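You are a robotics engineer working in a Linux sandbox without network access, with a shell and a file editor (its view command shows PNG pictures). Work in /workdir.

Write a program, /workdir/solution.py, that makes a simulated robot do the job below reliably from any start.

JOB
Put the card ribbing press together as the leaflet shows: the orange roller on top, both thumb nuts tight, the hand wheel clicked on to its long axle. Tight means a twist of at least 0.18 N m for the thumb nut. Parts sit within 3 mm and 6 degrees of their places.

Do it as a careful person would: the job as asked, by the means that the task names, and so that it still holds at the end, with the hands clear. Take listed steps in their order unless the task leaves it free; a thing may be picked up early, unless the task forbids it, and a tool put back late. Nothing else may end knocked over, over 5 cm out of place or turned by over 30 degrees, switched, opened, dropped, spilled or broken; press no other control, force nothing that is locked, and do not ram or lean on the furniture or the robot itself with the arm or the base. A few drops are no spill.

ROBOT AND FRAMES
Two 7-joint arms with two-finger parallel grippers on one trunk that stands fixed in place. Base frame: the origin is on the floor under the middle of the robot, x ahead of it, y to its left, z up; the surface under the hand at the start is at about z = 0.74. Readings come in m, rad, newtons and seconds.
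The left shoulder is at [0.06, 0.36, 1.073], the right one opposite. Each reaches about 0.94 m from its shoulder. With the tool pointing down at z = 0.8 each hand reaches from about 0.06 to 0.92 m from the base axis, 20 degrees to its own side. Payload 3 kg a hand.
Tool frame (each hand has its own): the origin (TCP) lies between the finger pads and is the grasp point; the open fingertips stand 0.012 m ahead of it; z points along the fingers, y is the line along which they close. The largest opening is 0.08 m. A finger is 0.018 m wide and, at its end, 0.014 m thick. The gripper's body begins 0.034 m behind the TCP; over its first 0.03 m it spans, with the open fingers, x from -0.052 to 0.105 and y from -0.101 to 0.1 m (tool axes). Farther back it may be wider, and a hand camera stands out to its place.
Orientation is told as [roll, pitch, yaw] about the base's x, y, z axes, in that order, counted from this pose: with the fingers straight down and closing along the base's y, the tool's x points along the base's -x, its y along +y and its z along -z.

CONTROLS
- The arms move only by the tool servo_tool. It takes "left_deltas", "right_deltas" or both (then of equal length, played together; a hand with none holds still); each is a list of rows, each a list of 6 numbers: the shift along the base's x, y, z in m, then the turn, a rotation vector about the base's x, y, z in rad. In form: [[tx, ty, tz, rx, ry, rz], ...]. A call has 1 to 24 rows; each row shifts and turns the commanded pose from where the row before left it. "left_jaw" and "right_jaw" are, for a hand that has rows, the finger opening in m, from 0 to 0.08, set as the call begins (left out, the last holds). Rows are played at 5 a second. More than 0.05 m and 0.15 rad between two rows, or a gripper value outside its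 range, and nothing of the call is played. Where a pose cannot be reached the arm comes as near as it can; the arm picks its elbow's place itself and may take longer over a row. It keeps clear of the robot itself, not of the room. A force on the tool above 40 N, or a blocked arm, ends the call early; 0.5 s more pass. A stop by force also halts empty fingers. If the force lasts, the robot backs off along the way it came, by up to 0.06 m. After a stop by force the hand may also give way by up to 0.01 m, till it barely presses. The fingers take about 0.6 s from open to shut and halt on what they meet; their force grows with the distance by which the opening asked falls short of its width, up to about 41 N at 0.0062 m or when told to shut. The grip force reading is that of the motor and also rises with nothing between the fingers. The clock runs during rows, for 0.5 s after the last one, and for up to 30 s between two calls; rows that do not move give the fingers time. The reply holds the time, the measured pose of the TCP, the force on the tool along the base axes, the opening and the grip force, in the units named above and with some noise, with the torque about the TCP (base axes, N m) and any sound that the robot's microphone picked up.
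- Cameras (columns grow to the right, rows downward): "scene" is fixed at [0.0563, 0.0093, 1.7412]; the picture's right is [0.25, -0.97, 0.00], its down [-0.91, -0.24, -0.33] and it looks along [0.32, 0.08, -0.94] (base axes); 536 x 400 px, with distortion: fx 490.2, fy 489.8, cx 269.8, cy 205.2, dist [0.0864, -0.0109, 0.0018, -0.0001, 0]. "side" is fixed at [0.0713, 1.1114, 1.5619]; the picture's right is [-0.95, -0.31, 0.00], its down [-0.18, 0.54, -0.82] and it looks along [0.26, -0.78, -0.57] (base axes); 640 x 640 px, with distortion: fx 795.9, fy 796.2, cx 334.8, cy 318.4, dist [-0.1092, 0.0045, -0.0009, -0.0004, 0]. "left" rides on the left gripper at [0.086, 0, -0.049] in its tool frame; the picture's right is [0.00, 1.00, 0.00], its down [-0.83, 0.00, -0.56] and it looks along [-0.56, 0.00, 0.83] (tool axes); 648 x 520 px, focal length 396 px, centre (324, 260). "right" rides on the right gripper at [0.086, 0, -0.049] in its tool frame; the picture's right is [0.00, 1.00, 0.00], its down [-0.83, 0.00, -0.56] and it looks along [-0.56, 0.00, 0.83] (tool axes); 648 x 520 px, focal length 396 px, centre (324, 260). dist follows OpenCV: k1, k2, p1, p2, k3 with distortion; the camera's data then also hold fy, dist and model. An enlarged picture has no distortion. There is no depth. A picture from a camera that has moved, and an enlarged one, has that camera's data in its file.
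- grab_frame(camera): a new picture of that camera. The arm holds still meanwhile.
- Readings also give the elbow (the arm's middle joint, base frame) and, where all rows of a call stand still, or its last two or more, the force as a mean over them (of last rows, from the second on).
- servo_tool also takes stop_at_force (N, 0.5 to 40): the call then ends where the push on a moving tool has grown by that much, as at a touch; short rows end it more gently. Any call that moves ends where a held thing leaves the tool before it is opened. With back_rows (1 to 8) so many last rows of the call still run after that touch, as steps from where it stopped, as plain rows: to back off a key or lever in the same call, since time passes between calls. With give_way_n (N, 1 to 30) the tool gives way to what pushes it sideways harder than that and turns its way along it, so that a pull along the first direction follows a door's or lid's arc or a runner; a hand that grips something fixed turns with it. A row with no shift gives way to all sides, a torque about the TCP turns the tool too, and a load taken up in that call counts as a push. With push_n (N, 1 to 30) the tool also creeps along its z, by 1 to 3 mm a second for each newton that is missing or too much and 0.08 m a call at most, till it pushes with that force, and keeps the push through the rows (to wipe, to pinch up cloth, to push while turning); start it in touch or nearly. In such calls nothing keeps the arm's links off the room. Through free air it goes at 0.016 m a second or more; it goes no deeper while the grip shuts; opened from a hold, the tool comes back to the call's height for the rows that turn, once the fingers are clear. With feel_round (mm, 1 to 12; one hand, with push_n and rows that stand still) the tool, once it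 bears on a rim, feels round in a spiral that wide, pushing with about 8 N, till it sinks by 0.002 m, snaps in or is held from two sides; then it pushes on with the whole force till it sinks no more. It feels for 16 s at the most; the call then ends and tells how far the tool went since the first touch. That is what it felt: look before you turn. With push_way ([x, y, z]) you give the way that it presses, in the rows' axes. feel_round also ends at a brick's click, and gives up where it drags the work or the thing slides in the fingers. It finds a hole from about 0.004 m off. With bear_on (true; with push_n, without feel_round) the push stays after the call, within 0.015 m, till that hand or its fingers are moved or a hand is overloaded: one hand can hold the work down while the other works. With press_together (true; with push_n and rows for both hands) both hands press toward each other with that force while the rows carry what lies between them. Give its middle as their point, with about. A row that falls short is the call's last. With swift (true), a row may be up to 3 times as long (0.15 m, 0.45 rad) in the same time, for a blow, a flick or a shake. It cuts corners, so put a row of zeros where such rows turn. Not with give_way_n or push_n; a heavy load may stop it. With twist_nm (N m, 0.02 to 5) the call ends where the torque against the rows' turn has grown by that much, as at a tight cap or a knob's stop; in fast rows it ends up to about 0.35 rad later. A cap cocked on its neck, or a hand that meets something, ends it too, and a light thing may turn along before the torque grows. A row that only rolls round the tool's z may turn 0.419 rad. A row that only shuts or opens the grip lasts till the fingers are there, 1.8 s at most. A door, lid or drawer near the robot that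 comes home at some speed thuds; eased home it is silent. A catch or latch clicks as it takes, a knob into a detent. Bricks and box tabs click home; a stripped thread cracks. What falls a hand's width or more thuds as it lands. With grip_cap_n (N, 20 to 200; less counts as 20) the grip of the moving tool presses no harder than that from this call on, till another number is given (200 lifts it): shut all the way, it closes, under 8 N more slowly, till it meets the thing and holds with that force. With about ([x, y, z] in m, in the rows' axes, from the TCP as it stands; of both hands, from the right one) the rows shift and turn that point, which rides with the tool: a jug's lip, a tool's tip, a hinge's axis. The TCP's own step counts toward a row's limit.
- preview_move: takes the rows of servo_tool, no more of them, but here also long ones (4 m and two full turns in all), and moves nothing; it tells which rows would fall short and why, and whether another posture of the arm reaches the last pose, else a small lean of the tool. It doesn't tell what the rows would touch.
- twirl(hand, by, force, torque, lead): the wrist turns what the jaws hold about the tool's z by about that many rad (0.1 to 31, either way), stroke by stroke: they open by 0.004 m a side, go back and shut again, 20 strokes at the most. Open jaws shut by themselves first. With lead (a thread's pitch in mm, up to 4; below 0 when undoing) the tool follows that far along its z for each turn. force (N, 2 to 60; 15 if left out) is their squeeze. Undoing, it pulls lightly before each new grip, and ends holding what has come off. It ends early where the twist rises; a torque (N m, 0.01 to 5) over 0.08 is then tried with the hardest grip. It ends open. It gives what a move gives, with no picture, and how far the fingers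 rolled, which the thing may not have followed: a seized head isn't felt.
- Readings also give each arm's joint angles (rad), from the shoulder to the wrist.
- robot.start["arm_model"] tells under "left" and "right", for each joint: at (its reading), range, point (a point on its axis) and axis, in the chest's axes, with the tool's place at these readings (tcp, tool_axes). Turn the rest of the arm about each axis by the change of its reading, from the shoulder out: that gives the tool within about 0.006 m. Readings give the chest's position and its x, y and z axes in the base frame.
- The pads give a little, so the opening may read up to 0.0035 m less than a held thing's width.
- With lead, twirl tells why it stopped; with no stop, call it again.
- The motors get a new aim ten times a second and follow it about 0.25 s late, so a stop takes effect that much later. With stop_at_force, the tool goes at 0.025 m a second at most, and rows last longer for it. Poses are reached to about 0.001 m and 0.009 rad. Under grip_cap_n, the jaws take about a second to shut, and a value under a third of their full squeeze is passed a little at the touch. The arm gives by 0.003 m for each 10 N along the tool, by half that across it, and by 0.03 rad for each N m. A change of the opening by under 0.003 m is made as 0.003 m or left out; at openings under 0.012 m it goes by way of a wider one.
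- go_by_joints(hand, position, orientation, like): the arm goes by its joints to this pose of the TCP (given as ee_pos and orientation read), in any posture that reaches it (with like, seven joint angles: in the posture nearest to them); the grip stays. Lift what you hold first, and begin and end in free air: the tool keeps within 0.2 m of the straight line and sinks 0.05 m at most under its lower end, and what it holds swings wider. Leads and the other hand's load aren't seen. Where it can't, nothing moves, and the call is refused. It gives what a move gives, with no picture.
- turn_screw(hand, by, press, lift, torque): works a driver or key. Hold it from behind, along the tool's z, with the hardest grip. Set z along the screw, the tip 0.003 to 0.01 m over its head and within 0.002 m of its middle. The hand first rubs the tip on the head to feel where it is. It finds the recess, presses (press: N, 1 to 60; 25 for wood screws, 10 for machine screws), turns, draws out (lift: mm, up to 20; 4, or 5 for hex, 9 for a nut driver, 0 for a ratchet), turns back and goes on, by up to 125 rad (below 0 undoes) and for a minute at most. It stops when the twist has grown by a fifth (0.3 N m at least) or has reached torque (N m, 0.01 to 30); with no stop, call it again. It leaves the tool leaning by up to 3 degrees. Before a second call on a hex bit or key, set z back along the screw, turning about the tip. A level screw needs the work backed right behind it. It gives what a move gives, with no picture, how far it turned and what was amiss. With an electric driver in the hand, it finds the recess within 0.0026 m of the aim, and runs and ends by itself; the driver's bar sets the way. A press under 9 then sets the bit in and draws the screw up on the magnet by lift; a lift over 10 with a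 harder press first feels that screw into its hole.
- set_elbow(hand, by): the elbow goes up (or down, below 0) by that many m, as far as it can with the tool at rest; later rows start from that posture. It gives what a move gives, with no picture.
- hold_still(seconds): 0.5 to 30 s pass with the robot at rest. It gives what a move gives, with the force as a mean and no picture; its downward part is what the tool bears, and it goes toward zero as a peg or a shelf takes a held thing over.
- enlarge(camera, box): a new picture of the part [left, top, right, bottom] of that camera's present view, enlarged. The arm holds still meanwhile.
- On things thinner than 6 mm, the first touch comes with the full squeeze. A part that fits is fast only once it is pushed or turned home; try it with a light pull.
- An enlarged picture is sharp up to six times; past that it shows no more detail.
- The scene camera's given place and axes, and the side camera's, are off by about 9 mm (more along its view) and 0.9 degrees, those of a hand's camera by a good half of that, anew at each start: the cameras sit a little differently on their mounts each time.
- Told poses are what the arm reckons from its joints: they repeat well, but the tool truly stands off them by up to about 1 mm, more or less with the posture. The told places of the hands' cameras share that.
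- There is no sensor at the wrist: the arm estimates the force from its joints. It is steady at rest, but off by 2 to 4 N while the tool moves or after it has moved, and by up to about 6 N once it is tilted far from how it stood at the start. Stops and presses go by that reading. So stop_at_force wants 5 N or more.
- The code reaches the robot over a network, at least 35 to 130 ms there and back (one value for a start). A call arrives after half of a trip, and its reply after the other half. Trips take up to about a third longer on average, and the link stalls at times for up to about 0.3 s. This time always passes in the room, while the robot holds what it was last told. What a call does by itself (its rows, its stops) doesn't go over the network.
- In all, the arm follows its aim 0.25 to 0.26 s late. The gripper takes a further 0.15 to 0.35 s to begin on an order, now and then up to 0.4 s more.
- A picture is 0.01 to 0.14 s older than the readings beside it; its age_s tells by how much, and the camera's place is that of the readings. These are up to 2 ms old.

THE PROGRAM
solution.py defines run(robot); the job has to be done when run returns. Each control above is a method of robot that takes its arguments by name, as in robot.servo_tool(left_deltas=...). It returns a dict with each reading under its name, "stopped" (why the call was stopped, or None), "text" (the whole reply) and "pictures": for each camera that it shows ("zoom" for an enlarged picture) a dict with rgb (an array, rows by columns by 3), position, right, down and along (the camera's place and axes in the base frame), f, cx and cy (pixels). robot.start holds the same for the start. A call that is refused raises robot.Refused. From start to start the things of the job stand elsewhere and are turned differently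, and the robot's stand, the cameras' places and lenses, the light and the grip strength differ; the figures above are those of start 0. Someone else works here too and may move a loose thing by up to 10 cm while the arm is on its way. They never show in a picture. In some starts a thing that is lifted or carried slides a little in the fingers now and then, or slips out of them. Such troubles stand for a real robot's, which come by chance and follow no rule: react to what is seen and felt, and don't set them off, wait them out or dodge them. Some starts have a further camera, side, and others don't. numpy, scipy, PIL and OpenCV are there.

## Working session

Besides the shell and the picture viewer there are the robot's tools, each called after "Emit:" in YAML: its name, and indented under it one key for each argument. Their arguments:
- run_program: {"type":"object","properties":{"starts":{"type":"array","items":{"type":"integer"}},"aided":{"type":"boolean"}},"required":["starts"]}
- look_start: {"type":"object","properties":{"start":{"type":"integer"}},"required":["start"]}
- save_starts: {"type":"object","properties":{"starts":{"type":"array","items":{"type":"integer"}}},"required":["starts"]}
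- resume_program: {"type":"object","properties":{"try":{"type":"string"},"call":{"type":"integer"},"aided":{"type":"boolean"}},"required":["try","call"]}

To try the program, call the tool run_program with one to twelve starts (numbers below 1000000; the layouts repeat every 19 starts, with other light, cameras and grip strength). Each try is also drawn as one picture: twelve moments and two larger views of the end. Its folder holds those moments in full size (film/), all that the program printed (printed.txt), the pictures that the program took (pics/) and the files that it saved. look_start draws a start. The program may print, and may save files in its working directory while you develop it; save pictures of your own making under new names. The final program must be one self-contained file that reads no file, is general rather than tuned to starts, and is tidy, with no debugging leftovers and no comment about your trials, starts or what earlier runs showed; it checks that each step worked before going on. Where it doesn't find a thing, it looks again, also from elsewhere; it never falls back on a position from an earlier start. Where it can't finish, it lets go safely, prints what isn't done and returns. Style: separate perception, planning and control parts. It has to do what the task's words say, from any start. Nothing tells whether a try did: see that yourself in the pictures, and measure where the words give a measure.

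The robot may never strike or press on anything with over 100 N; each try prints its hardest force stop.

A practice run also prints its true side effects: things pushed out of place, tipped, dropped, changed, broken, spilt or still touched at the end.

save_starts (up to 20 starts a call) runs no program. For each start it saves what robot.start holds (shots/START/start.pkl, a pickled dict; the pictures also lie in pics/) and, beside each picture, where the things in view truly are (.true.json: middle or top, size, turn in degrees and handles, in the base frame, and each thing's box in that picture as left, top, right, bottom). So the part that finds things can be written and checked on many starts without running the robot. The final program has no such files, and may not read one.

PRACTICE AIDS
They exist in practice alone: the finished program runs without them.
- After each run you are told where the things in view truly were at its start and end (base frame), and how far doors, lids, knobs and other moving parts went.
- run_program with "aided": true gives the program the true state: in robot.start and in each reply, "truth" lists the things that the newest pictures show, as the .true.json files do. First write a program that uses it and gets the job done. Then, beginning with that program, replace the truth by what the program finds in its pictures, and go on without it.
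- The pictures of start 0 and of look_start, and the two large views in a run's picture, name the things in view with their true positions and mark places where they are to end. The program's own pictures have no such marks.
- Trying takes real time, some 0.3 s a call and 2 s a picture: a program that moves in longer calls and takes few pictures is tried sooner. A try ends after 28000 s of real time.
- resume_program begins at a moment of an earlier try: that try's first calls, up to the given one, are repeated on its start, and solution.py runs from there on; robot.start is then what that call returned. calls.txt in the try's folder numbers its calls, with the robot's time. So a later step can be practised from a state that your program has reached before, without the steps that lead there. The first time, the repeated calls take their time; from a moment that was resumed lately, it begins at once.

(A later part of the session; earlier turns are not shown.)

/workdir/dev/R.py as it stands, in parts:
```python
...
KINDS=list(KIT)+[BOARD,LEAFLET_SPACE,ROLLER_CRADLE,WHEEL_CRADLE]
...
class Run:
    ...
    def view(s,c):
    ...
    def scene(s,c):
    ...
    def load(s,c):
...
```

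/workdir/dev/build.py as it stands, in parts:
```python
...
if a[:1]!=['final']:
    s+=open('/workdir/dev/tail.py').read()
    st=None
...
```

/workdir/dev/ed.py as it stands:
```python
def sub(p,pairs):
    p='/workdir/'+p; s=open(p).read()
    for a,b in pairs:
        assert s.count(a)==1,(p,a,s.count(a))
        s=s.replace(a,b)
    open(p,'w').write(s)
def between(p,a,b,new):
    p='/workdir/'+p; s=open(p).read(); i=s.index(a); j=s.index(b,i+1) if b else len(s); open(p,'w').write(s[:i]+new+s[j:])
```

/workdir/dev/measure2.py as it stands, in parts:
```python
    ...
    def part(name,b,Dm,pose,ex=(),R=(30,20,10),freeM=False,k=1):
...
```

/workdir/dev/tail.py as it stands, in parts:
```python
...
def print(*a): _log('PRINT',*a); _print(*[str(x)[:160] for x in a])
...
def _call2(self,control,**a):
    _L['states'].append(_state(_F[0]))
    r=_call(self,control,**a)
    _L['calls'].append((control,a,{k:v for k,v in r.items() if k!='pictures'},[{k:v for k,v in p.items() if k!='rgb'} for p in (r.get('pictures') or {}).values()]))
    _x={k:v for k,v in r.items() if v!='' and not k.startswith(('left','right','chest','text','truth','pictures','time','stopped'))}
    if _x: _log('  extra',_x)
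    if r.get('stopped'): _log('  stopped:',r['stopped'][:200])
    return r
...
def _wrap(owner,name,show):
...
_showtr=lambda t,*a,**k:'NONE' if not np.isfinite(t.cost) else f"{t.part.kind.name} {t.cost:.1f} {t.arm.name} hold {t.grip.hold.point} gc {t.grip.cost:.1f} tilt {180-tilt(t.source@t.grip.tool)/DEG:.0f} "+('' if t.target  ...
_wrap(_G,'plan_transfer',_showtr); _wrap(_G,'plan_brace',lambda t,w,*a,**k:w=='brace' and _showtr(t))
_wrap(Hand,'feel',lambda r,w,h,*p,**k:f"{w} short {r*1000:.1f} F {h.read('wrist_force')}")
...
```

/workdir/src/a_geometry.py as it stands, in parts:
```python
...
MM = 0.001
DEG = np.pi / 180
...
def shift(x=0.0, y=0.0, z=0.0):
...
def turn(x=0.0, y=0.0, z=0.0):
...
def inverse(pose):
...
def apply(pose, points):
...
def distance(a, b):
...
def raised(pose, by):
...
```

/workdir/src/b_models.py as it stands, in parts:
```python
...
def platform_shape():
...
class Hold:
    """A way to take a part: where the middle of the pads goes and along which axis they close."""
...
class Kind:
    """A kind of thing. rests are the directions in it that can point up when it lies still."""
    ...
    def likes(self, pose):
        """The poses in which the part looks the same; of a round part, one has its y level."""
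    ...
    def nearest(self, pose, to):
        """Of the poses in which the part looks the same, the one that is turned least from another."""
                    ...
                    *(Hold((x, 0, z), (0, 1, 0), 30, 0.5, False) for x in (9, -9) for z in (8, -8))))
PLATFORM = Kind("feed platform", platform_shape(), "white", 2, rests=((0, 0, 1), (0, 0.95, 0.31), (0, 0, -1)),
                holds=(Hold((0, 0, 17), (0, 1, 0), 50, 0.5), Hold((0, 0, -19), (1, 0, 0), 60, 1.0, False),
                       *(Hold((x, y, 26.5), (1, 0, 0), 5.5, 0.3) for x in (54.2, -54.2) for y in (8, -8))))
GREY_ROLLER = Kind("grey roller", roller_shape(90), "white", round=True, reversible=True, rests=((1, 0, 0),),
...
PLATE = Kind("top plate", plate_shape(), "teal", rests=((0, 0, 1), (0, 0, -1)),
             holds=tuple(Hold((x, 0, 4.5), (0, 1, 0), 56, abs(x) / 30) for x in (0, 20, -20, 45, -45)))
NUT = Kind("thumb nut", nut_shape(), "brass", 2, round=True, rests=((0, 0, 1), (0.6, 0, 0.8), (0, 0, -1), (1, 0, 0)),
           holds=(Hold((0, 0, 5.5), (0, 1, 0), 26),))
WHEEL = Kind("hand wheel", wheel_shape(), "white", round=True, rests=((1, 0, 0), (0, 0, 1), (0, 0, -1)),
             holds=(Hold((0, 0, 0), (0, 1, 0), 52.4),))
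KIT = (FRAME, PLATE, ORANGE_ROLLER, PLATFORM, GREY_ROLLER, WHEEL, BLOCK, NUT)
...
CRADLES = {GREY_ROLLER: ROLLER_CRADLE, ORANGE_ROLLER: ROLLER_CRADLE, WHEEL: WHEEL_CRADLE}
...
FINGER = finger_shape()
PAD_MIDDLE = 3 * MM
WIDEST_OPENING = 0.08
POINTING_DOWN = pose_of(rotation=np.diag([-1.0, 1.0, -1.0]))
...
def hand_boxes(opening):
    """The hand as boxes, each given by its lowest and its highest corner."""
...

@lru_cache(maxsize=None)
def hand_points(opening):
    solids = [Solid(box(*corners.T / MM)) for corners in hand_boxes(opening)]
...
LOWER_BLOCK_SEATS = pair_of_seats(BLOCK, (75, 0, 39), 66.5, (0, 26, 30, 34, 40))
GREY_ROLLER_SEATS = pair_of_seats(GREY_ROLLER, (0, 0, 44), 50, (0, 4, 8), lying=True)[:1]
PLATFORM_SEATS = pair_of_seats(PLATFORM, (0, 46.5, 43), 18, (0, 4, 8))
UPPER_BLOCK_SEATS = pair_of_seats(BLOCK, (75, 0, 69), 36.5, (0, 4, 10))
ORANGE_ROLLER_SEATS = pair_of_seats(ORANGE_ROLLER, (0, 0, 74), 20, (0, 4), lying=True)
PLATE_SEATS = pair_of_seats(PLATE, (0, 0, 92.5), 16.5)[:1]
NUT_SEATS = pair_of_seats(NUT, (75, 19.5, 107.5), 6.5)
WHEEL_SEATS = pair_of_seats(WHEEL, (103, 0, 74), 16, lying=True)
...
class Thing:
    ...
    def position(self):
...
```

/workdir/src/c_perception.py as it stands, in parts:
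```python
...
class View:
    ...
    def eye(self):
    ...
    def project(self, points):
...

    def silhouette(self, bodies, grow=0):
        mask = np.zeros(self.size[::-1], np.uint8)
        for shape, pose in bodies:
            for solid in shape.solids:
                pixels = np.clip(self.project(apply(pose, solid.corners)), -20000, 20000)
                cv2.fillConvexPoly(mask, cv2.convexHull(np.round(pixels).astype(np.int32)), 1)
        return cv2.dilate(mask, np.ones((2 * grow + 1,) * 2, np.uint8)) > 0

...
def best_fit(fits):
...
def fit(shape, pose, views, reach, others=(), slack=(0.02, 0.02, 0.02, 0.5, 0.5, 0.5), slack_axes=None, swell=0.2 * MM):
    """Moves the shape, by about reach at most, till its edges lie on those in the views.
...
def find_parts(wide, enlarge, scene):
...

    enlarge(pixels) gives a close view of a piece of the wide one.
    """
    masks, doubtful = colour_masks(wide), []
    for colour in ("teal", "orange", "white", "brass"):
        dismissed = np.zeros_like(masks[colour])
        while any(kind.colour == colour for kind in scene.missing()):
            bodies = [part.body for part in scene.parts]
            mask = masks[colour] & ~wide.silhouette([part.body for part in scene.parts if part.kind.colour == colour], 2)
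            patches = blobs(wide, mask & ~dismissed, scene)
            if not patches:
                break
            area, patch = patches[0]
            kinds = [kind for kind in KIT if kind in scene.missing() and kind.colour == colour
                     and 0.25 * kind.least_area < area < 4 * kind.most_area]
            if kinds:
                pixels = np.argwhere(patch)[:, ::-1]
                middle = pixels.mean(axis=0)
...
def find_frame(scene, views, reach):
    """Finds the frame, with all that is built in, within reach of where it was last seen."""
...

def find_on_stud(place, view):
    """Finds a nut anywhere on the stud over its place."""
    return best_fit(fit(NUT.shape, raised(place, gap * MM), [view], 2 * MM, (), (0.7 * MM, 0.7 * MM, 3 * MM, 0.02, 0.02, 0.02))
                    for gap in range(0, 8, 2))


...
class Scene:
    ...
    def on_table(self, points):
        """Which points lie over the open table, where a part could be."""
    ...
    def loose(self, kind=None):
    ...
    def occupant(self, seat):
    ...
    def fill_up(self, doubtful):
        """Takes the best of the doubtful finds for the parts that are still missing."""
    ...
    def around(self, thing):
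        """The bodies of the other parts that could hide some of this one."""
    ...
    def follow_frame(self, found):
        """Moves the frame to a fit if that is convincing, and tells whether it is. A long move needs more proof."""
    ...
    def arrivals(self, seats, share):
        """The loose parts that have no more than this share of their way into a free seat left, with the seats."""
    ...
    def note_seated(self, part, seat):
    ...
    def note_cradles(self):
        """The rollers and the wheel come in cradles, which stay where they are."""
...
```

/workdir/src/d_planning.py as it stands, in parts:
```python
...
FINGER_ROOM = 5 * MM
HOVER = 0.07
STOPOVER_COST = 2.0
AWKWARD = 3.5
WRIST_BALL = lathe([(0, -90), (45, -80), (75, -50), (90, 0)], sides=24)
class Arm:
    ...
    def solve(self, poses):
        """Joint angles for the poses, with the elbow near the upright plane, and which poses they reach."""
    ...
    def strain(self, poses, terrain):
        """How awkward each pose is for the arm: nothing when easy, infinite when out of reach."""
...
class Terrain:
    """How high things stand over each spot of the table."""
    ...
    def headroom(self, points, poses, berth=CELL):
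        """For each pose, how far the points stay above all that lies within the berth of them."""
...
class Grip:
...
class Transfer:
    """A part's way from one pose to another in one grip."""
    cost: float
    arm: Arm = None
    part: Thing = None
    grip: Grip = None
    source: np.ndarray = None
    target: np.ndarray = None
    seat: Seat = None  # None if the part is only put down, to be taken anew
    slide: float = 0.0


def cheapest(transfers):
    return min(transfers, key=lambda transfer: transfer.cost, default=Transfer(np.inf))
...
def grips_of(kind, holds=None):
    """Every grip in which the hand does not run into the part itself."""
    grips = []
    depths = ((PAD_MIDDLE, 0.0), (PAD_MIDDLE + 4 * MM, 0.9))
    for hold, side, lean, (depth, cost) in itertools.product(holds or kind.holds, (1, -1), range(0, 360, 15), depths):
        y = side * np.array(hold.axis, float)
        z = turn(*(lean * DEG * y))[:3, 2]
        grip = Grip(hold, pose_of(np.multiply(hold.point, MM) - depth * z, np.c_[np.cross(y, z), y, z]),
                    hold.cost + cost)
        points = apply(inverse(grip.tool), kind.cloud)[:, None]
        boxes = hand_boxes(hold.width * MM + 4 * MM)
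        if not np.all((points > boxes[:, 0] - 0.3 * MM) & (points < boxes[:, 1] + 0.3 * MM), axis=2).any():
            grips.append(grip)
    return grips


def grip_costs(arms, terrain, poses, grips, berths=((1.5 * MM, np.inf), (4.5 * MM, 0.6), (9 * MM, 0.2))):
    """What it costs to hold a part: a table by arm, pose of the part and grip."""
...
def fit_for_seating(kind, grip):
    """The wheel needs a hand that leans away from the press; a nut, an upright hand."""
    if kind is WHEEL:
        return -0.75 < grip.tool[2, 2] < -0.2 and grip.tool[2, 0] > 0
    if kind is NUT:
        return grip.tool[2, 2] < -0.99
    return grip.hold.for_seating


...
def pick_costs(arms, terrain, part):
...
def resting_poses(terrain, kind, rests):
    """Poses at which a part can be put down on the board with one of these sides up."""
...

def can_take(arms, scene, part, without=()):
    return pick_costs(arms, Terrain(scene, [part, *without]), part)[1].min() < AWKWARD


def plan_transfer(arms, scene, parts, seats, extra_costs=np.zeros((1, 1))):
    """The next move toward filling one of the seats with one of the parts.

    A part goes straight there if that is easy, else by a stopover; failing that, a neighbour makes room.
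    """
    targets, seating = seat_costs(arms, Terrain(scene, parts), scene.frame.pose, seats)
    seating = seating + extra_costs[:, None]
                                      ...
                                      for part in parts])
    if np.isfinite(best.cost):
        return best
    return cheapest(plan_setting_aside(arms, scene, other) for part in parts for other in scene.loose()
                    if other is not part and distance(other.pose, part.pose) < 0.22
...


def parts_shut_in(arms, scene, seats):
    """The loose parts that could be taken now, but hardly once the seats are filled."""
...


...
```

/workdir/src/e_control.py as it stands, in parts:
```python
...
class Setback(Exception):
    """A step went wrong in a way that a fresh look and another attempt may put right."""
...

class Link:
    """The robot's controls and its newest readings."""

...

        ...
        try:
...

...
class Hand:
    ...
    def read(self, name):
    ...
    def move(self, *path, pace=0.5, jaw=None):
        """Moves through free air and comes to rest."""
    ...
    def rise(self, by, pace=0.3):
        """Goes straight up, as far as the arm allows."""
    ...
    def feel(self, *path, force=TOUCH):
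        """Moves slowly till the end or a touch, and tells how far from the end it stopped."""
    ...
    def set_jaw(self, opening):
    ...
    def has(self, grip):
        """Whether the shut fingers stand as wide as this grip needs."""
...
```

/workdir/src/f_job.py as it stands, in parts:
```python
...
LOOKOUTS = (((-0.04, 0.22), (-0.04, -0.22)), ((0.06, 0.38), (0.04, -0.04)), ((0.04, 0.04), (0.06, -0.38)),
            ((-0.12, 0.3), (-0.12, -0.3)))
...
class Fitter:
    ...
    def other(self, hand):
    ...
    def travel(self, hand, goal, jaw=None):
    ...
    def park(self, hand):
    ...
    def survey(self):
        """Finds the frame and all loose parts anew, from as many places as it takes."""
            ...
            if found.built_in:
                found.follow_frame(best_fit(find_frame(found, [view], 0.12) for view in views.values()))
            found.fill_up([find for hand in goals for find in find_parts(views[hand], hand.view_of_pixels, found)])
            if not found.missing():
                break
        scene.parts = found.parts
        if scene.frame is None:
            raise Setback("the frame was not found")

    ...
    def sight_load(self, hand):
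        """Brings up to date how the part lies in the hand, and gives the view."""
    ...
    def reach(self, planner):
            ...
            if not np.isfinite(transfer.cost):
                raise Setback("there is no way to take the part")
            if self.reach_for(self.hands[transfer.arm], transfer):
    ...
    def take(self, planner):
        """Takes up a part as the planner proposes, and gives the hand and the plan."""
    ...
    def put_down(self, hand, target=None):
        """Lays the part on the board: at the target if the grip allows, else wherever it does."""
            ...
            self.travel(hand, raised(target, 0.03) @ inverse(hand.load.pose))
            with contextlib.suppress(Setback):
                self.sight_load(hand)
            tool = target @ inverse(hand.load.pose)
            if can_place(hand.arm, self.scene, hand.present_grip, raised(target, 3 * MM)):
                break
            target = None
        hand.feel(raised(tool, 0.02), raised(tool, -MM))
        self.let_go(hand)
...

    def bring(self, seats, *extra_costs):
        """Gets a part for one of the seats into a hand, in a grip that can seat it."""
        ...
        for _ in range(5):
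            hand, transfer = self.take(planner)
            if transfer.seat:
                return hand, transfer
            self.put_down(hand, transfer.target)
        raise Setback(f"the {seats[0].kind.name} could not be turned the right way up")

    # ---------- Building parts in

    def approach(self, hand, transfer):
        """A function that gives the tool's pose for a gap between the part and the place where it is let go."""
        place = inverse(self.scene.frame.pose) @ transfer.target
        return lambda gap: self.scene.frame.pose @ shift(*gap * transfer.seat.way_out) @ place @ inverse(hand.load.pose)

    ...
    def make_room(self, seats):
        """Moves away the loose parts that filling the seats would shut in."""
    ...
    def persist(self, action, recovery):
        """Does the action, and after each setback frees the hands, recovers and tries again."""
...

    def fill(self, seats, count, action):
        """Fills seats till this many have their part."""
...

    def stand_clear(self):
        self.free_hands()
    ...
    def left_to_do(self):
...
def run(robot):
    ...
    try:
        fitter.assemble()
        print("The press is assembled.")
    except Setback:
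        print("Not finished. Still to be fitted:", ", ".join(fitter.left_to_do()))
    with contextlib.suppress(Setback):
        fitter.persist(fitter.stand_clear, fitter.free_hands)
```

```bash
cd /workdir/dev && cp -r ../src ../src_bak_017 && cat > e1.py <<'E'
from ed import *
sub('/workdir/src/b_models.py',[
('''PLATFORM = Kind("feed platform", platform_shape(), "white", 2, rests=((0, 0, 1), (0, 0.95, 0.31), (0, 0, -1)),
''','''PLATFORM = Kind("feed platform", platform_shape(), "white", 2,
                rests=((0, 0, 1), (0, 0.95, 0.31), (0.82, 0, 0.56), (0, 0, -1)),
'''),
('''             holds=tuple(Hold((x, 0, 4.5), (0, 1, 0), 56, abs(x) / 30) for x in (0, 20, -20, 45, -45)))''',
'''             holds=tuple(Hold((x, 0, z), (0, 1, 0), 56, abs(x) / 30, z > 0)
                         for z in (4.5, -3) for x in (0, 20, -20, 45, -45)))'''),
('''holds=(Hold((0, 0, 5.5), (0, 1, 0), 26),))''','''holds=(Hold((0, 0, 5.5), (0, 1, 0), 26), Hold((0, 0, -4), (0, 1, 0), 26, 1.5, False)))'''),
])
sub('/workdir/src/d_planning.py',[
('''    slide: float = 0.0

''','''    slide: float = 0.0
    onward: "Transfer" = None  # how the other hand takes the part over at the target, if it does

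'''),
('''@lru_cache(maxsize=None)
def grips_of(''','''def meets_hand(points, tool, opening, margin):
    """Whether any of the points lies within the margin of the hand."""
    points, boxes = apply(inverse(tool), points)[:, None], hand_boxes(opening)
    return np.all((points > boxes[:, 0] - margin) & (points < boxes[:, 1] + margin), axis=2).any()


@lru_cache(maxsize=None)
def grips_of('''),
('''        points = apply(inverse(grip.tool), kind.cloud)[:, None]
        boxes = hand_boxes(hold.width * MM + 4 * MM)
        if not np.all((points > boxes[:, 0] - 0.3 * MM) & (points < boxes[:, 1] + 0.3 * MM), axis=2).any():
''','''        if not meets_hand(kind.cloud, grip.tool, (hold.width + 4) * MM, 0.3 * MM):
'''),
('''    if kind is NUT:
        return grip.tool[2, 2] < -0.99
    return grip.hold.for_seating
''','''    return grip.hold.for_seating and (kind is not NUT or grip.tool[2, 2] < -0.99)
'''),
('''def plan_transfer(arms''','''def hovering_costs(arm, terrain, tools):
    """What it costs to have the hand at each of these poses in free air, and to draw it back from there."""
    costs = np.where(terrain.headroom(hand_points(WIDEST_OPENING)[::7], tools, 0.03) > 0.02, 0, np.inf)
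    for back in (0, STAND_OFF):
        which = np.isfinite(costs)
        costs[which] += arm.strain(tools[which] @ shift(z=-back), terrain) / 2
    return costs


def plan_handover(arms, scene, part):
    """The best way to turn over a part that lies upside down: one hand passes it to the other, which faces it."""
    kind, terrain = part.kind, Terrain(scene, [part])
    sources, taking = pick_costs(arms, terrain, part)
    a, s, g = np.unravel_index(taking.argmin(), taking.shape)
    grip, plans = grips_of(kind)[g], []
    tools = np.array([shift(*spot, scene.floor + height) @ turn(z=yaw * DEG) @ turn(x=np.pi / 2) @ turn(z=roll * DEG)
                      for spot in free_spots(terrain, kind, 8) for height in (0.12, 0.17, 0.23)
                      for yaw in (-30, 0, 30, 150, 180, 210) for roll in range(0, 360, 30)])
    giving = taking[a, s, g] + hovering_costs(arms[a], terrain, tools) + 10 * (tools[:, 2, 3] - scene.floor)
    meetings, giving = tools[np.isfinite(giving)] @ inverse(grip.tool), giving[np.isfinite(giving)]
    for like, second in itertools.product(kind.likes(np.eye(4)), grips_of(kind) if len(meetings) else ()):
        tool = like @ second.tool
        if (second.hold.for_seating and tool[:3, 2] @ kind.rests[0] < -0.99 and tool[:3, 2] @ grip.tool[:3, 2] < -0.85
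                and not meets_hand(apply(tool, hand_points(second.hold.width * MM)), grip.tool, grip.hold.width * MM, 2.5 * MM)):
            costs = giving + second.cost + hovering_costs(arms[1 - a], terrain, meetings @ tool)
            meeting = meetings[costs.argmin()]
            plans.append(Transfer(costs.min(), arms[a], part, grip, sources[s], meeting,
                                  onward=Transfer(0, arms[1 - a], part, second, meeting @ like)))
    return cheapest(plans)


def plan_transfer(arms'''),
('''    A part goes straight there if that is easy, else by a stopover; failing that, a neighbour makes room.
''','''    A part goes straight there if that is easy, else by a stopover or by the other hand.
    Failing that, a neighbour makes room.
'''),
('''    if np.isfinite(best.cost):
        return best
    return cheapest(plan_setting_aside''','''    if not np.isfinite(best.cost):
        best = cheapest(plan_handover(arms, scene, part) for part in parts)
    if np.isfinite(best.cost):
        return best
    return cheapest(plan_setting_aside'''),
('''HOVER = 0.07
''','''HOVER = 0.07
STAND_OFF = 0.12
'''),
])
E
python e1.py; cat S.py | head -20; cat > t_hand.py <<'E'
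from R import *
import time
r=Run('017_start57'); print(r.arms[0].low-0.12,r.arms[0].high+0.12)
def show(r,sc,p):
    t0=time.time(); t=plan_handover(r.arms,sc,p); print(p.kind.name,round(t.cost,2),round(time.time()-t0),end=' ')
    if not np.isfinite(t.cost): print(); return
    A,B=t.target@t.grip.tool,t.onward.source@t.onward.grip.tool
    print(t.arm.name,t.grip.hold.point,t.onward.grip.hold.point,A[:3,3],A[:3,2],A[:3,0],B[:3,0]); print('   ',t.arm.solve(A[None])[0],t.onward.arm.solve(B[None])[0])
sc=r.scene(317); show(r,sc,sc.loose(NUT)[0])
for n in (58,61,64):
  r=Run(f'017_start{n}')
  for kind in (PLATE,NUT):
    c=[s['call'] for s in r.L['states'] if any(h[1] and KINDS[h[1][0]] is kind for h in s['hands'])][-1]
    sc=r.scene(c); p=Thing(kind,resting_poses(Terrain(sc),kind,[(0,0,-1)])[1]); sc.parts.append(p); show(r,sc,p)
E
python t_hand.py
```

```text
import os; os.environ['OMP_NUM_THREADS']='1'; os.environ['OPENBLAS_NUM_THREADS']='1'
import glob,pickle,time,sys
for _f in sorted(glob.glob('/workdir/src/[a-y]_*.py')): exec(compile(open(_f).read(),_f,'exec'))
np.set_printoptions(suppress=True,linewidth=200,precision=2)
def tool_of(d,h): return pose_of(d[h+'_ee_pos'],Rotation.from_euler('xyz',d[h+'_orientation']).as_matrix())@POINTING_DOWN
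def overlay(view,bodies,others=()):
    im=view.rgb[:,:,::-1].copy()
    for sh,pose in bodies:
        for p in view.project(apply(pose,sh.points[visible_edges(sh,pose,view,others)])): cv2.circle(im,(int(p[0]*16),int(p[1]*16)),12,(0,0,255),-1,cv2.LINE_AA,4)
    return im[::-1,::-1].copy()
def montage(ims,fn='/workdir/view/m.png',n=3,scale=1):
    ims=[cv2.resize(i,(int(648*scale),int(520*scale)),interpolation=cv2.INTER_AREA) for i in ims]
    while len(ims)%n: ims.append(ims[0]*0)
    cv2.imwrite(fn,np.vstack([np.hstack(ims[i:i+n]) for i in range(0,len(ims),n)]))
[-2.86 -1.73 -2.86  0.58 -2.86 -0.07 -3.65] [2.86 1.73 2.86 3.04 2.86 3.12 2.08]Traceback (most recent call last):
  File "/workdir/dev/e1.py", line 2, in <module>
    sub('/workdir/src/b_models.py',[
    ~~~^^^^^^^^^^^^^^^^^^^^^^^^^^^^^
    ('''PLATFORM = Kind("feed platform", platform_shape(), "white", 2, rests=((0, 0, 1), (0, 0.95, 0.31), (0, 0, -1)),
    ^^^^^^^^^^^^^^^^^^^^^^^^^^^^^^^^^^^^^^^^^^^^^^^^^^^^^^^^^^^^^^^^^^^^^^^^^^^^^^^^^^^^^^^^^^^^^^^^^^^^^^^^^^^^^^^^^^
    ...<6 lines>...
    ('''holds=(Hold((0, 0, 5.5), (0, 1, 0), 26),))''','''holds=(Hold((0, 0, 5.5), (0, 1, 0), 26), Hold((0, 0, -4), (0, 1, 0), 26, 1.5, False)))'''),
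    ^^^^^^^^^^^^^^^^^^^^^^^^^^^^^^^^^^^^^^^^^^^^^^^^^^^^^^^^^^^^^^^^^^^^^^^^^^^^^^^^^^^^^^^^^^^^^^^^^^^^^^^^^^^^^^^^^^^^^^^^^^^^^^^^^^^^^^^^^^^^^^^^
    ])
    ^^
  File "/workdir/dev/ed.py", line 2, in sub
    p='/workdir/'+p; s=open(p).read()
                       ~~~~^^^
FileNotFoundError: [Errno 2] No such file or directory: '/workdir//workdir/src/b_models.py'
Traceback (most recent call last):
  File "/workdir/dev/t_hand.py", line 9, in <module>
    sc=r.scene(317); show(r,sc,sc.loose(NUT)[0])
                     ~~~~^^^^^^^^^^^^^^^^^^^^^^^
  File "/workdir/dev/t_hand.py", line 5, in show
    t0=time.time(); t=plan_handover(r.arms,sc,p); print(p.kind.name,round(t.cost,2),round(time.time()-t0),end=' ')
                      ^^^^^^^^^^^^^
NameError: name 'plan_handover' is not defined. Did you mean: 'plan_stopover'?
```

```bash
cd /workdir/dev && sed -i "s#'/workdir/src#'src#" e1.py && python e1.py && python t_hand.py 2>&1 | tail -20; cat ed.py
```

```text
[-2.86 -1.73 -2.86  0.58 -2.86 -0.07 -3.65] [2.86 1.73 2.86 3.04 2.86 3.12 2.08]
thumb nut 4.72 1 right (0, 0, -4) (0, 0, 5.5) [ 0.39 -0.06  0.92] [0. 1. 0.] [ 0.87 -0.    0.5 ] [-0.5  -0.    0.87]
    [[0.17 0.25 0.12 2.66 1.84 1.48 1.26]] [[ 0.34  0.33  0.22  2.53  2.09  1.36 -0.3 ]]
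top plate 3.43 2 right (0, 0, -3) (-45, 0, 4.5) [ 0.4  -0.06  0.87] [0. 1. 0.] [-0. -0.  1.] [-0. -0.  1.]
    [[0.04 0.45 0.22 2.55 1.79 1.44 0.12]] [[0.29 0.37 0.26 2.48 2.06 1.34 0.22]]
thumb nut 3.9 1 right (0, 0, -4) (0, 0, 5.5) [0.43 0.12 0.92] [0. 1. 0.] [-0.87  0.    0.5 ] [ 0.5  -0.    0.87]
    [[ 0.17  0.52  0.5   2.26  2.09  1.14 -0.82]] [[-0.09  0.3   0.14  2.58  1.6   1.52  0.79]]
top plate 3.82 1 right (0, 0, -3) (45, 0, 4.5) [0.58 0.15 0.92] [-0.5   0.87  0.  ] [-0. -0.  1.] [-0. -0.  1.]
    [[0.2  1.03 0.42 1.35 1.24 1.4  0.85]] [[-0.4   0.56  0.45  2.37  2.04  1.24  0.12]]
thumb nut 3.88 1 right (0, 0, -4) (0, 0, 5.5) [0.45 0.09 0.92] [0. 1. 0.] [-0.87  0.    0.5 ] [ 0.5  -0.    0.87]
    [[ 0.18  0.49  0.42  2.28  2.04  1.21 -0.78]] [[-0.04  0.33  0.17  2.53  1.67  1.48  0.81]]
top plate 3.31 1 right (0, 0, -3) (45, 0, 4.5) [0.55 0.03 0.87] [0. 1. 0.] [-0.5   0.    0.87] [-0.5  -0.    0.87]
    [[-0.14  0.79  0.55  2.02  1.69  1.12 -0.19]] [[-0.08  0.54  0.34  2.22  1.7   1.33 -0.15]]
thumb nut 3.83 1 right (0, 0, -4) (0, 0, 5.5) [0.55 0.03 0.92] [0. 1. 0.] [ 0.5  -0.    0.87] [-0.87 -0.    0.5 ]
    [[-0.03  0.61  0.45  2.08  1.77  1.2   0.94]] [[-0.1   0.55  0.35  2.17  1.68  1.32 -0.62]]
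def sub(p,pairs):
    p='/workdir/'+p; s=open(p).read()
    for a,b in pairs:
        assert s.count(a)==1,(p,a,s.count(a))
        s=s.replace(a,b)
    open(p,'w').write(s)
def between(p,a,b,new):
    p='/workdir/'+p; s=open(p).read(); i=s.index(a); j=s.index(b,i+1) if b else len(s); open(p,'w').write(s[:i]+new+s[j:])
```

```bash
cd /workdir/dev && cat > e2.py <<'E'
from ed import *
sub('src/d_planning.py',[
('''def parts_shut_in(''','''def pressing_grips(part):
    """Ways to set the fingertips on top of a part, as it lies."""
    points = apply(part.pose, part.kind.cloud)
    top = points[np.linalg.norm(points[:, :2] - part.position[:2], axis=1) < 0.012, 2].max()
    tip = inverse(part.pose) @ shift(*part.position[:2], top)
    hold = Hold(tuple(tip[:3, 3] / MM), tuple(tip[:3, 1]), 0)
    return [Grip(hold, tip @ turn(z=yaw * DEG) @ turn(y=lean * DEG) @ POINTING_DOWN @ shift(z=-FINGERTIP))
            for yaw in range(0, 360, 15) for lean in (0, 15, -15, 30, -30)]


def plan_dragging(arms, scene, wanted):
    """The best way to draw a part that no grip can take, or its neighbour, to where it can be taken."""
    plans = []
    for part in scene.loose():
        if distance(part.pose, wanted.pose) > part.kind.shape.radius + wanted.kind.shape.radius + 0.02:
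            continue
        terrain, grips = Terrain(scene, [part]), pressing_grips(part)
        for length, bearing in itertools.product((0.03, 0.07), range(0, 360, 30)):
            way = length * turn(z=bearing * DEG)[:3, 0]
            poses = [shift(*share * way) @ part.pose for share in (0, 0.35, 0.7, 1, 1.3)]
            if (terrain.headroom(part.kind.cloud, poses[1:]).min() < -4 * MM
                    or not scene.on_table(apply(poses[-1], part.kind.cloud)).all()):
                continue
            costs = grip_costs(arms, terrain, poses[:-1], grips).mean(axis=1)
            a, g = np.unravel_index(costs.argmin(), costs.shape)
            if np.isfinite(costs[a, g]):
                later, moved = copy.copy(scene), Thing(part.kind, poses[-2])
                later.parts = [moved if other is part else other for other in scene.parts]
                cost = costs[a, g] + 5 * length + taking_cost(arms, later, moved if part is wanted else wanted)
                plans.append(Transfer(cost + (part.kind in CRADLES), arms[a], part, grips[g], part.pose, moved.pose))
    return cheapest(plans)


def parts_shut_in('''),
('''def can_take(arms, scene, part, without=()):
    return pick_costs(arms, Terrain(scene, [part, *without]), part)[1].min() < AWKWARD
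''','''def taking_cost(arms, scene, part, without=()):
    return pick_costs(arms, Terrain(scene, [part, *without]), part)[1].min()


def can_take(arms, scene, part, without=()):
    return taking_cost(arms, scene, part, without) < AWKWARD
'''),
])
sub('src/b_models.py',[('''PAD_MIDDLE = 3 * MM
''','''PAD_MIDDLE, FINGERTIP = 3 * MM, 12 * MM
''')])
sub('src/e_control.py',[('''class Link:
''','''class ShutIn(Setback):
    """A part lies where the fingers cannot get round it."""


class Link:
''')])
sub('src/f_job.py',[
('''raise Setback("there is no way to take the part")''','''raise ShutIn("there is no way to take the part")'''),
('''    def bring(self, seats''','''    def hand_over(self, giver, transfer):
        """Passes the part to the other hand, and gives that hand."""
        taker, grip, kind = self.other(giver), transfer.onward.grip, giver.load.kind
        waiting = transfer.onward.source @ grip.tool @ shift(z=-STAND_OFF)
        self.travel(taker, waiting, jaw=grip.opening)
        self.travel(giver, transfer.target @ transfer.grip.tool)
        self.sight_load(giver)
        tool = kind.nearest(giver.pose @ giver.load.pose, transfer.onward.source) @ grip.tool
        taker.move(tool @ shift(z=-0.035))
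        if taker.feel(tool) < 2.5 * MM:
            taker.set_jaw(0)
        if not taker.has(grip):
            taker.set_jaw(grip.opening)
            taker.move(waiting)
            raise Setback(f"the {kind.name} could not be handed over")
        giver.set_jaw(giver.grip.opening)
        giver.load, taker.load, taker.grip = None, Thing(kind, inverse(grip.tool)), grip
        giver.move(giver.pose @ shift(z=-STAND_OFF))
        self.park(giver)
        self.sight_load(taker)
        return taker

    def drag_free(self, parts):
        """Draws a part over the board under the fingertips, so that one of these can be taken."""
        plan = cheapest(plan_dragging(self.arms, self.scene, part) for part in parts)
        if np.isfinite(plan.cost):
            hand, tool = self.hands[plan.arm], plan.source @ plan.grip.tool
            self.park(self.other(hand))
            self.travel(hand, raised(tool, HOVER), jaw=plan.grip.opening)
            if hand.feel(raised(tool, -5 * MM)) < 0.012:
                pressing = raised(hand.pose, -MM)
                hand.feel(pressing, plan.target @ inverse(plan.source) @ pressing, force=25)
            hand.rise(HOVER)

    def bring(self, seats'''),
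('''            hand, transfer = self.take(planner)
            if transfer.seat:
                return hand, transfer
            self.put_down(hand, transfer.target)
''','''            try:
                hand, transfer = self.take(planner)
            except ShutIn:
                self.drag_free(self.scene.loose(seats[0].kind))
                raise
            if transfer.seat:
                return hand, transfer
            if transfer.onward:
                self.put_down(self.hand_over(hand, transfer))
            else:
                self.put_down(hand, transfer.target)
'''),
])
between('src/f_job.py','    def fill(self, seats','    def stand_clear','''    def next_step(self):
        """The free seats of the leaflet's first step that is not done, and the way to fill one."""
        for seats, count, action in ((LOWER_BLOCK_SEATS, 2, self.build_in), (GREY_ROLLER_SEATS, 1, self.build_in),
                                     (PLATFORM_SEATS, 2, self.build_in), (UPPER_BLOCK_SEATS, 2, self.build_in),
                                     (ORANGE_ROLLER_SEATS, 1, self.build_in_orange_roller),
                                     (PLATE_SEATS, 1, self.build_in), (NUT_SEATS, 2, self.screw_on),
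                                     (WHEEL_SEATS, 1, self.push_on)):
            free = [seat for seat in seats if not self.scene.occupant(seat)]
            if len(seats) - len(free) < count:
                return free, action
        return [], None

    def fit_next_part(self):
        seats, action = self.next_step()
        if seats:
            self.make_room(seats)
            action(seats)

    def look_again(self):
        """Surveys the table after a setback. A part may have come to sit in its seat all the same."""
        self.survey()
        for part, seat in self.scene.arrivals(self.next_step()[0], 0):
            if part.kind not in (NUT, WHEEL) or self.wheel_clicked:
                self.scene.note_seated(part, seat)

    def assemble(self):
        if self.scene is None:
            self.persist(self.first_look, self.free_hands)
            self.persist(self.survey, self.free_hands)
            self.scene.note_cradles()
        for _ in range(2 * len(self.left_to_do())):
            self.persist(self.fit_next_part, self.look_again)

''')
sub('src/f_job.py',[('''    try:
        fitter.assemble()
        print("The press is assembled.")
    except Setback:
        print("Not finished. Still to be fitted:", ", ".join(fitter.left_to_do()))
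    with contextlib.suppress(Setback):
        fitter.persist(fitter.stand_clear, fitter.free_hands)
''','''    with contextlib.suppress(Setback):
        fitter.assemble()
    with contextlib.suppress(Setback):
        fitter.persist(fitter.stand_clear, fitter.free_hands)
    left = fitter.left_to_do()
    print(f"Not finished. Still to be fitted: {', '.join(left)}" if left else "The press is assembled.")
'''),
('''range(2 * len(self.left_to_do()))''','''range(2 * sum(kind.count for kind in KIT))''')])
sub('dev/tail.py',[("_wrap(_G,'plan_transfer',_showtr);","_wrap(_G,'plan_transfer',_showtr); _wrap(_G,'plan_dragging',lambda t,*a:_showtr(t)+('' if t.target is None else f' DRAG {(t.target-t.source)[:2,3]*1000}')); _wrap(_G,'plan_handover',_showtr);")])
E
python e2.py && cd .. && python dev/build.py resume 017_start57 317
```

```text
(no output)
```

Emit:
resume_program:
  try: "017_start57"
  call: 317
  aided: true

```text
start 57: the program ran to its end; ended at 1205 s after 121 calls; force stops 0; side effects: none; picture: runs/018_start57/film.png
truly, at the start (base frame, m): press frame middle [0.484, 0.109, 0.802], turned -89.0 degrees; bearing block middle [0.569, 0.462, 0.763], turned 138.0 degrees; bearing block middle [0.277, 0.354, 0.763], turned 74.0 degrees; bearing block middle [0.582, 0.236, 0.763], turned -116.0 degrees; bearing block middle [0.272, 0.304, 0.763], turned 58.0 degrees; ribbed roller middle [0.364, 0.377, 0.765], turned 0.0 degrees; ribbed roller middle [0.374, -0.172, 0.765], turned 6.0 degrees; feed platform middle [0.456, 0.443, 0.777], turned -16.0 degrees; feed platform middle [0.587, -0.173, 0.777], turned 17.0 degrees; top plate middle [0.352, 0.037, 0.756], turned 89.0 degrees; thumb nut middle [0.362, 0.251, 0.755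], turned 39.0 degrees; thumb nut middle [0.277, 0.097, 0.755], turned -108.0 degrees; hand wheel middle [0.46, -0.222, 0.776], turned -92.0 degrees; ribbing press leaflet middle [0.765, 0.145, 0.873], turned -87.0 degrees; folded teal t-shirt middle [0.596, -0.482, 0.771], turned -89.0 degrees; black project board middle [0.424, 0.108, 0.751], turned -89.0 degrees
truly, at the end (base frame, m): press frame middle [0.483, 0.108, 0.802], turned -89.0 degrees; bearing block middle [0.482, 0.183, 0.787], turned 91.0 degrees; bearing block middle [0.481, 0.184, 0.817], turned 91.0 degrees; bearing block middle [0.484, 0.033, 0.787], turned -89.0 degrees; bearing block middle [0.484, 0.034, 0.817], turned 91.0 degrees; ribbed roller middle [0.483, 0.109, 0.792], turned 1.0 degrees; ribbed roller middle [0.483, 0.1, 0.822], turned -179.0 degrees; feed platform middle [0.436, 0.107, 0.791], turned -90.0 degrees; feed platform middle [0.529, 0.109, 0.791], turned 91.0 degrees; top plate middle [0.483, 0.109, 0.84], turned 91.0 degrees; thumb nut middle [0.462, 0.183, 0.855], turned -69.0 degrees; thumb nut middle [0.503, 0.034, 0.855], turned -149.0 degrees; hand wheel middle [0.485, 0.005, 0.822], turned -179.0 degrees
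Setback: stopped in row 15 (left hand): the arm was blocked (arm near the other arm)
Setback: stopped in row 13 (right hand): the held thing left the tool
The press is assembled.
```

```bash
cd /workdir/dev && grep -v "identify hand\|find_frame" ../runs/018_start57/dev.txt | head -48 | cut -c1-150
```

```text
[0 780s] plan_handover thumb nut 4.7 right hold (0, 0, -4) gc 1.5 tilt 0 90 slide 0 STOPOVER 
[0 780s] plan_transfer thumb nut 4.7 right hold (0, 0, -4) gc 1.5 tilt 0 90 slide 0 STOPOVER (15s)
[3 801s] find_again nut m=0.71 n=163 d=1.0/0.7 err [-0.   0.7  1.3] t180/180 
[5 804s] fit nut m=0.90 n=326 d=0.8/0.4 err [0.3 0.4 0.6] t180/180 
[6 806s] feel reach_for short 0.4 F [-1.   0.9  1. ] 
[7 808s] set_jaw right 24.7 32.7N 
[9 809s] find_in_hand nut m=0.92 n=129 d=0.9/0.5 err [0.4 0.3 0.5] t179/180 
[10 813s]   extra {'stops so far': 1}
[10 813s]   stopped: stopped in row 15 (left hand): the arm was blocked (arm near the other arm); the commanded pose is now the measured one
[10 813s] PRINT Setback: stopped in row 15 (left hand): the arm was blocked (arm near the other arm)
[11 816s]   extra {'stops so far': 1}
[12 817s]   extra {'stops so far': 1}
[12 817s] set_jaw right 24.7 32.8N 
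[13 820s]   extra {'stops so far': 1}
[13 820s]   stopped: stopped in row 13 (right hand): the held thing left the tool; the commanded pose is now the measured one
[13 820s] PRINT Setback: stopped in row 13 (right hand): the held thing left the tool
[14 821s]   extra {'stops so far': 1}
[14 821s] set_jaw right 0.0 24.6N 
[15 822s]   extra {'stops so far': 1}
[16 824s]   extra {'stops so far': 1}
[17 827s]   extra {'stops so far': 1}
[18 830s]   extra {'stops so far': 1}
[22 830s] identify thumb nut m=0.42 at [343.  22. 754.] tilt 0 err [-1.6  2.4 -0.7] t0/180 
[24 830s] identify thumb nut m=0.60 at [345.  20. 755.] tilt 0 err [ 0.3  0.2 -0.3] t0/180 
[24 830s] plan_transfer thumb nut 0.1 right hold (0, 0, 5.5) gc 0.0 tilt 0 0 slide 0  
[25 837s]   extra {'stops so far': 1}
[26 840s]   extra {'stops so far': 1}
[27 840s] find_again nut m=0.87 n=163 d=1.2/179.4 err [0.5 0.6 0.8] t180/180 
[27 840s] plan_handover thumb nut 4.3 left hold (0, 0, -4) gc 1.5 tilt 15 90 slide 0 STOPOVER 
[27 840s] plan_transfer thumb nut 4.3 left hold (0, 0, -4) gc 1.5 tilt 15 90 slide 0 STOPOVER (16s)
[28 862s]   extra {'stops so far': 1}
[29 864s]   extra {'stops so far': 1}
[30 869s]   extra {'stops so far': 1}
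[31 869s] find_again nut m=0.65 n=162 d=1.5/1.1 err [-0.8  0.5  1.5] t179/180 
[32 872s]   extra {'stops so far': 1}
[33 872s] fit nut m=0.78 n=323 d=1.2/1.1 err [-0.3  0.4  0.4] t180/180 
[34 874s]   extra {'stops so far': 1}
[34 874s] feel reach_for short 1.1 F [ 0.8  0.9 -1.8] 
[35 875s]   extra {'stops so far': 1}
[35 875s] set_jaw left 25.1 32.8N 
[36 877s]   extra {'stops so far': 1}
[37 877s] find_in_hand nut m=0.86 n=140 d=1.0/0.2 err [-0.1  0.3  0.9] t179/180 
[38 882s]   extra {'stops so far': 1}
[39 885s]   extra {'stops so far': 1}
[40 890s]   extra {'stops so far': 1}
[41 896s]   extra {'stops so far': 1}
[42 897s]   extra {'stops so far': 1}
[43 897s] find_in_hand nut m=0.79 n=138 d=0.5/0.8 err [0.1 0.5 0.7] t77/77 
```

View /workdir/runs/018_start57/film.png

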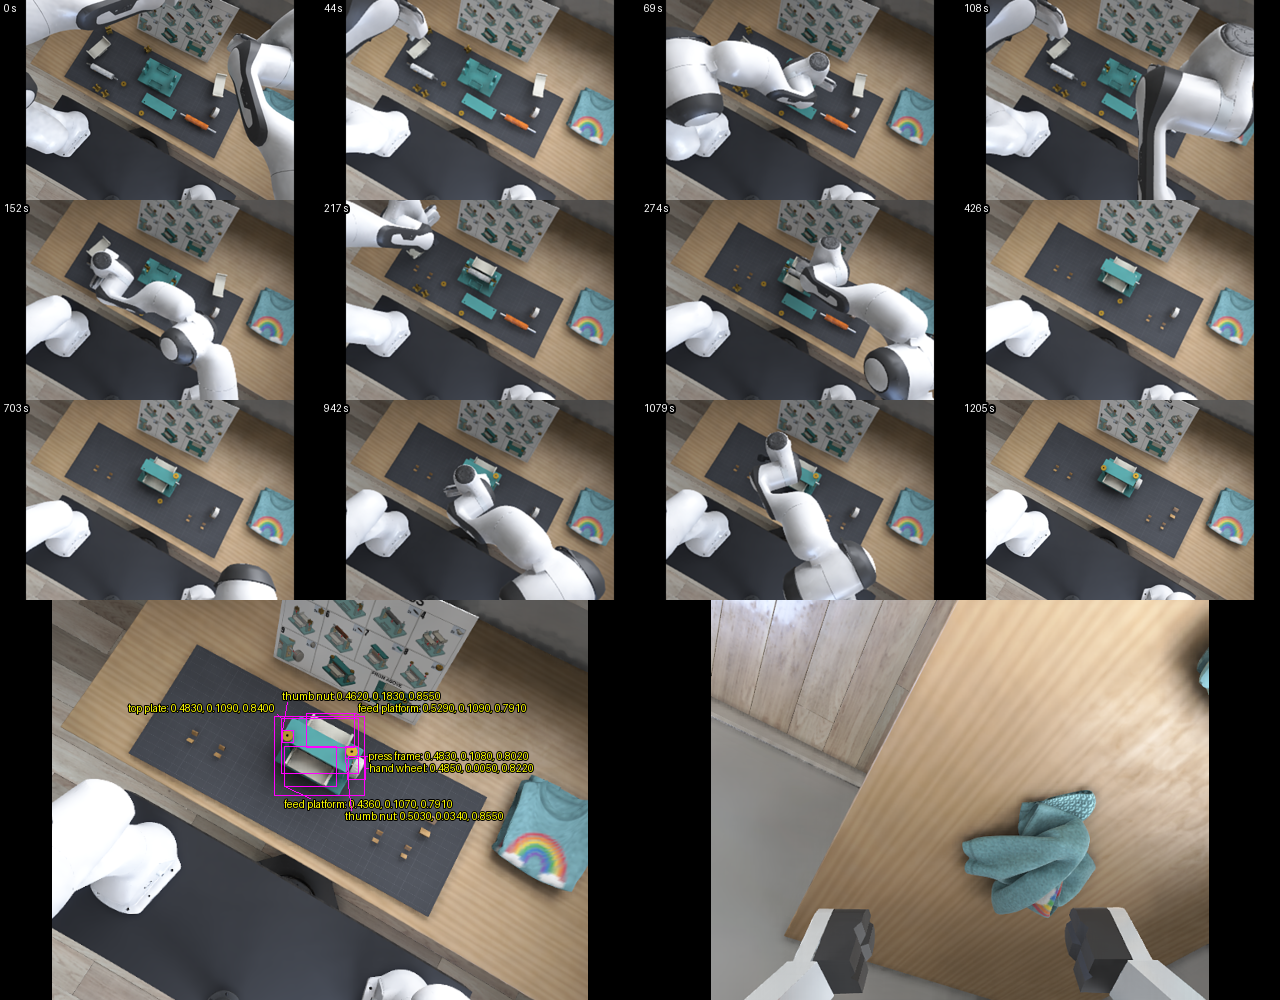

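```bash
cd /workdir/dev && grep -v "identify hand\|find_frame\|stops so" ../runs/018_start57/dev.txt | sed -n 26,38p | cut -c1-130; cat > e3.py <<'E'
from ed import *
sub('dev/tail.py',[("'time','stopped'))","'time','stopped','stops so'))")])
sub('src/f_job.py',[('''        self.travel(taker, waiting, jaw=grip.opening)
        self.travel(giver, transfer.target @ transfer.grip.tool)
        self.sight_load(giver)
''','''        self.travel(giver, transfer.target @ transfer.grip.tool)
        self.sight_load(giver)
        self.travel(taker, waiting, jaw=grip.opening)
'''),
('''                found.follow_frame(best_fit(find_frame(found, [view], 0.12) for view in views.values()))
''','''                found.follow_frame(best_fit(find_frame(found, [view], 0.12) for view in views.values()))
            if places is LOOKOUTS[0]:
                found.parts = [part for part in found.parts if not knocked_out(part, views.values(), found)]
'''),
('''                break
        scene.parts = found.parts
''','''                break
        found.fill_up([(0, part) for part in scene.built_in])
        scene.parts = found.parts
''')])
sub('src/c_perception.py',[('''def find_on_stud(''','''def knocked_out(part, views, scene):
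    """Whether the part is a platform that no view shows in its pocket. A falling part can tip it out."""
    if part.kind is not PLATFORM:
        return False
    fits = [fit(*part.body, [view], 3 * MM, scene.around(part), (0.002,) * 3 + (0.02,) * 3) for view in views]
    return best_fit(fits).match < 0.5


def find_on_stud('''),
('''    def silhouette(self, bodies, grow=0):
        mask = np.zeros(self.size[::-1], np.uint8)
        for shape, pose in bodies:
            for solid in shape.solids:
                pixels = np.clip(self.project(apply(pose, solid.corners)), -20000, 20000)
                cv2.fillConvexPoly(mask, cv2.convexHull(np.round(pixels).astype(np.int32)), 1)
''','''    def silhouette(self, bodies, grow=0, among=()):
        """The pixels that the bodies cover, save where the bodies that they lie among stand over them."""
        mask = np.zeros(self.size[::-1], np.uint8)
        solids = [(apply(pose, solid.corners), value) for value, group in enumerate((among, bodies))
                  for shape, pose in group for solid in shape.solids]
        for corners, value in sorted(solids, key=lambda solid: solid[0][:, 2].max()):
            pixels = np.clip(self.project(corners), -20000, 20000)
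            cv2.fillConvexPoly(mask, cv2.convexHull(np.round(pixels).astype(np.int32)), value)
'''),
('''            mask = masks[colour] & ~wide.silhouette([part.body for part in scene.parts if part.kind.colour == colour], 2)
''','''            alike = [part.body for part in scene.parts if part.kind.colour == colour]
            mask = masks[colour] & ~wide.silhouette(alike, 2, among=bodies)
''')])
E
python e3.py; cat > t_ko.py <<'E'
from R import *
import re
for n in sorted(glob.glob('/workdir/runs/01[4-7]_*')):
    L=open(n+'/dev.txt').read().split('\n')
    cs=[int(a[1:].split()[0]) for a,b in zip(L,L[1:]) if 'find_frame' in a and 'find_frame' in b and a.split()[0]==b.split()[0]]
    if not cs: continue
    r=Run(os.path.basename(n)); out=[]
    for c in cs:
        if c-1 not in r.V or c not in r.V: continue
        try: sc=r.scene(c)
        except IndexError: continue
        for p in sc.built_in:
            if p.kind is PLATFORM:
                out.append(int(100*max(fit(*p.body,[r.view(k)],3*MM,sc.around(p),(0.002,)*3+(0.02,)*3).match for k in (c-1,c))))
    if out: print(n[-11:],*out[:34])
E
python t_ko.py; cd ..; python dev/build.py resume 016_start53 131 '_EXPERIMENT=lambda robot:(lambda f:f.persist(f.fit_next_part,f.look_again))(Fitter(robot))'
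```

```text
[45 901s] feel hand_over short 0.5 F [-0.8  0.2  0.7] 
[46 903s] set_jaw right 25.1 33.2N 
[50 911s] find_in_hand nut m=0.95 n=80 d=1.0/0.1 err [ 0.7  0.2 -0.2] t77/77 
[53 921s] find_in_hand nut m=0.98 n=79 d=0.2/0.1 err [0.7 0.1 1.1] t0/0 
[54 923s] feel put_down short 1.7 F [-0.9 -0.3  2.4] 
[56 926s] plan_transfer thumb nut 0.0 right hold (0, 0, 5.5) gc 0.0 tilt 0 0 slide 0  
[58 928s] find_again nut m=0.66 n=110 d=1.4/0.6 err [-0.7 -0.6  1.5] t0/0 
[60 931s] fit nut m=0.92 n=220 d=0.7/0.4 err [-0.3 -0.4  0.8] t0/0 
[61 934s] feel reach_for short 0.2 F [-1.1  0.6  0.1] 
[62 935s] set_jaw right 24.7 33.1N 
[64 936s] find_in_hand nut m=0.98 n=78 d=0.4/0.2 err [ 0.2 -0.   0.6] t0/0 
[67 944s] find_in_hand nut m=0.94 n=78 d=0.2/0.1 err [-0.2 -0.5  1. ] t0/0 
[69 946s] find_in_hand nut m=0.95 n=78 d=0.0/0.1 err [0.1 0.3 0.8] t0/0 
015_start50 72 82 80 87
016_start40 82 88 82 89 81 89 85 88 91 86 90 88 91 87 89 87 89 87
016_start52 87 81 85 82 42 90 35 89 34 88 33 90 35 89 35 86
017_start57 88 80 87 80 85 78 87 81 84 79 88 80 87 79
017_start58 88 85
017_start59 84 82 89
017_start65 88 83
```

Emit:
resume_program:
  try: "016_start53"
  call: 131
  aided: true

```text
start 53: the program ran to its end; ended at 282 s after 42 calls; force stops 0; side effects: none; picture: runs/019_start53/film.png
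truly, at the start (base frame, m): press frame middle [0.579, 0.002, 0.802], turned -90.0 degrees; bearing block middle [0.609, 0.127, 0.763], turned -88.0 degrees; bearing block middle [0.514, 0.175, 0.763], turned -86.0 degrees; bearing block middle [0.597, 0.427, 0.763], turned -49.0 degrees; bearing block middle [0.476, 0.401, 0.763], turned -173.0 degrees; ribbed roller middle [0.462, 0.271, 0.765], turned -1.0 degrees; ribbed roller middle [0.466, -0.278, 0.765], turned 5.0 degrees; feed platform middle [0.621, 0.306, 0.777], turned 94.0 degrees; feed platform middle [0.596, -0.242, 0.777], turned 113.0 degrees; top plate middle [0.429, 0.001, 0.756], turned -90.0 degrees; thumb nut middle [0.352, -0.037, 0.755], turned -78.0 degrees; thumb nut middle [0.417, -0.176, 0.755], turned 164.0 degrees; hand wheel middle [0.551, -0.328, 0.776], turned -93.0 degrees; black project board middle [0.519, 0.002, 0.751], turned -90.0 degrees
truly, at the end (base frame, m): press frame middle [0.579, 0.002, 0.802], turned -90.0 degrees; bearing block middle [0.609, 0.127, 0.763], turned -88.0 degrees; bearing block middle [0.58, -0.073, 0.787], turned -90.0 degrees; bearing block middle [0.578, 0.077, 0.787], turned -89.0 degrees; bearing block middle [0.476, 0.401, 0.763], turned -173.0 degrees; ribbed roller middle [0.579, 0.002, 0.792], turned 1.0 degrees; ribbed roller middle [0.466, -0.278, 0.765], turned 5.0 degrees; feed platform middle [0.621, 0.306, 0.777], turned 94.0 degrees; feed platform middle [0.596, -0.242, 0.777], turned 113.0 degrees; top plate middle [0.386, 0.06, 0.756], turned -86.0 degrees; thumb nut middle [0.352, -0.037, 0.755], turned -78.0 degrees; thumb nut middle [0.417, -0.176, 0.755], turned 164.0 degrees; hand wheel middle [0.551, -0.328, 0.776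], turned -104.0 degrees; black project board middle [0.519, 0.002, 0.751], turned -90.0 degrees; ribbing press leaflet middle [0.829, -0.104, 0.873], turned -83.0 degrees
Setback: there is no way to take the part
```

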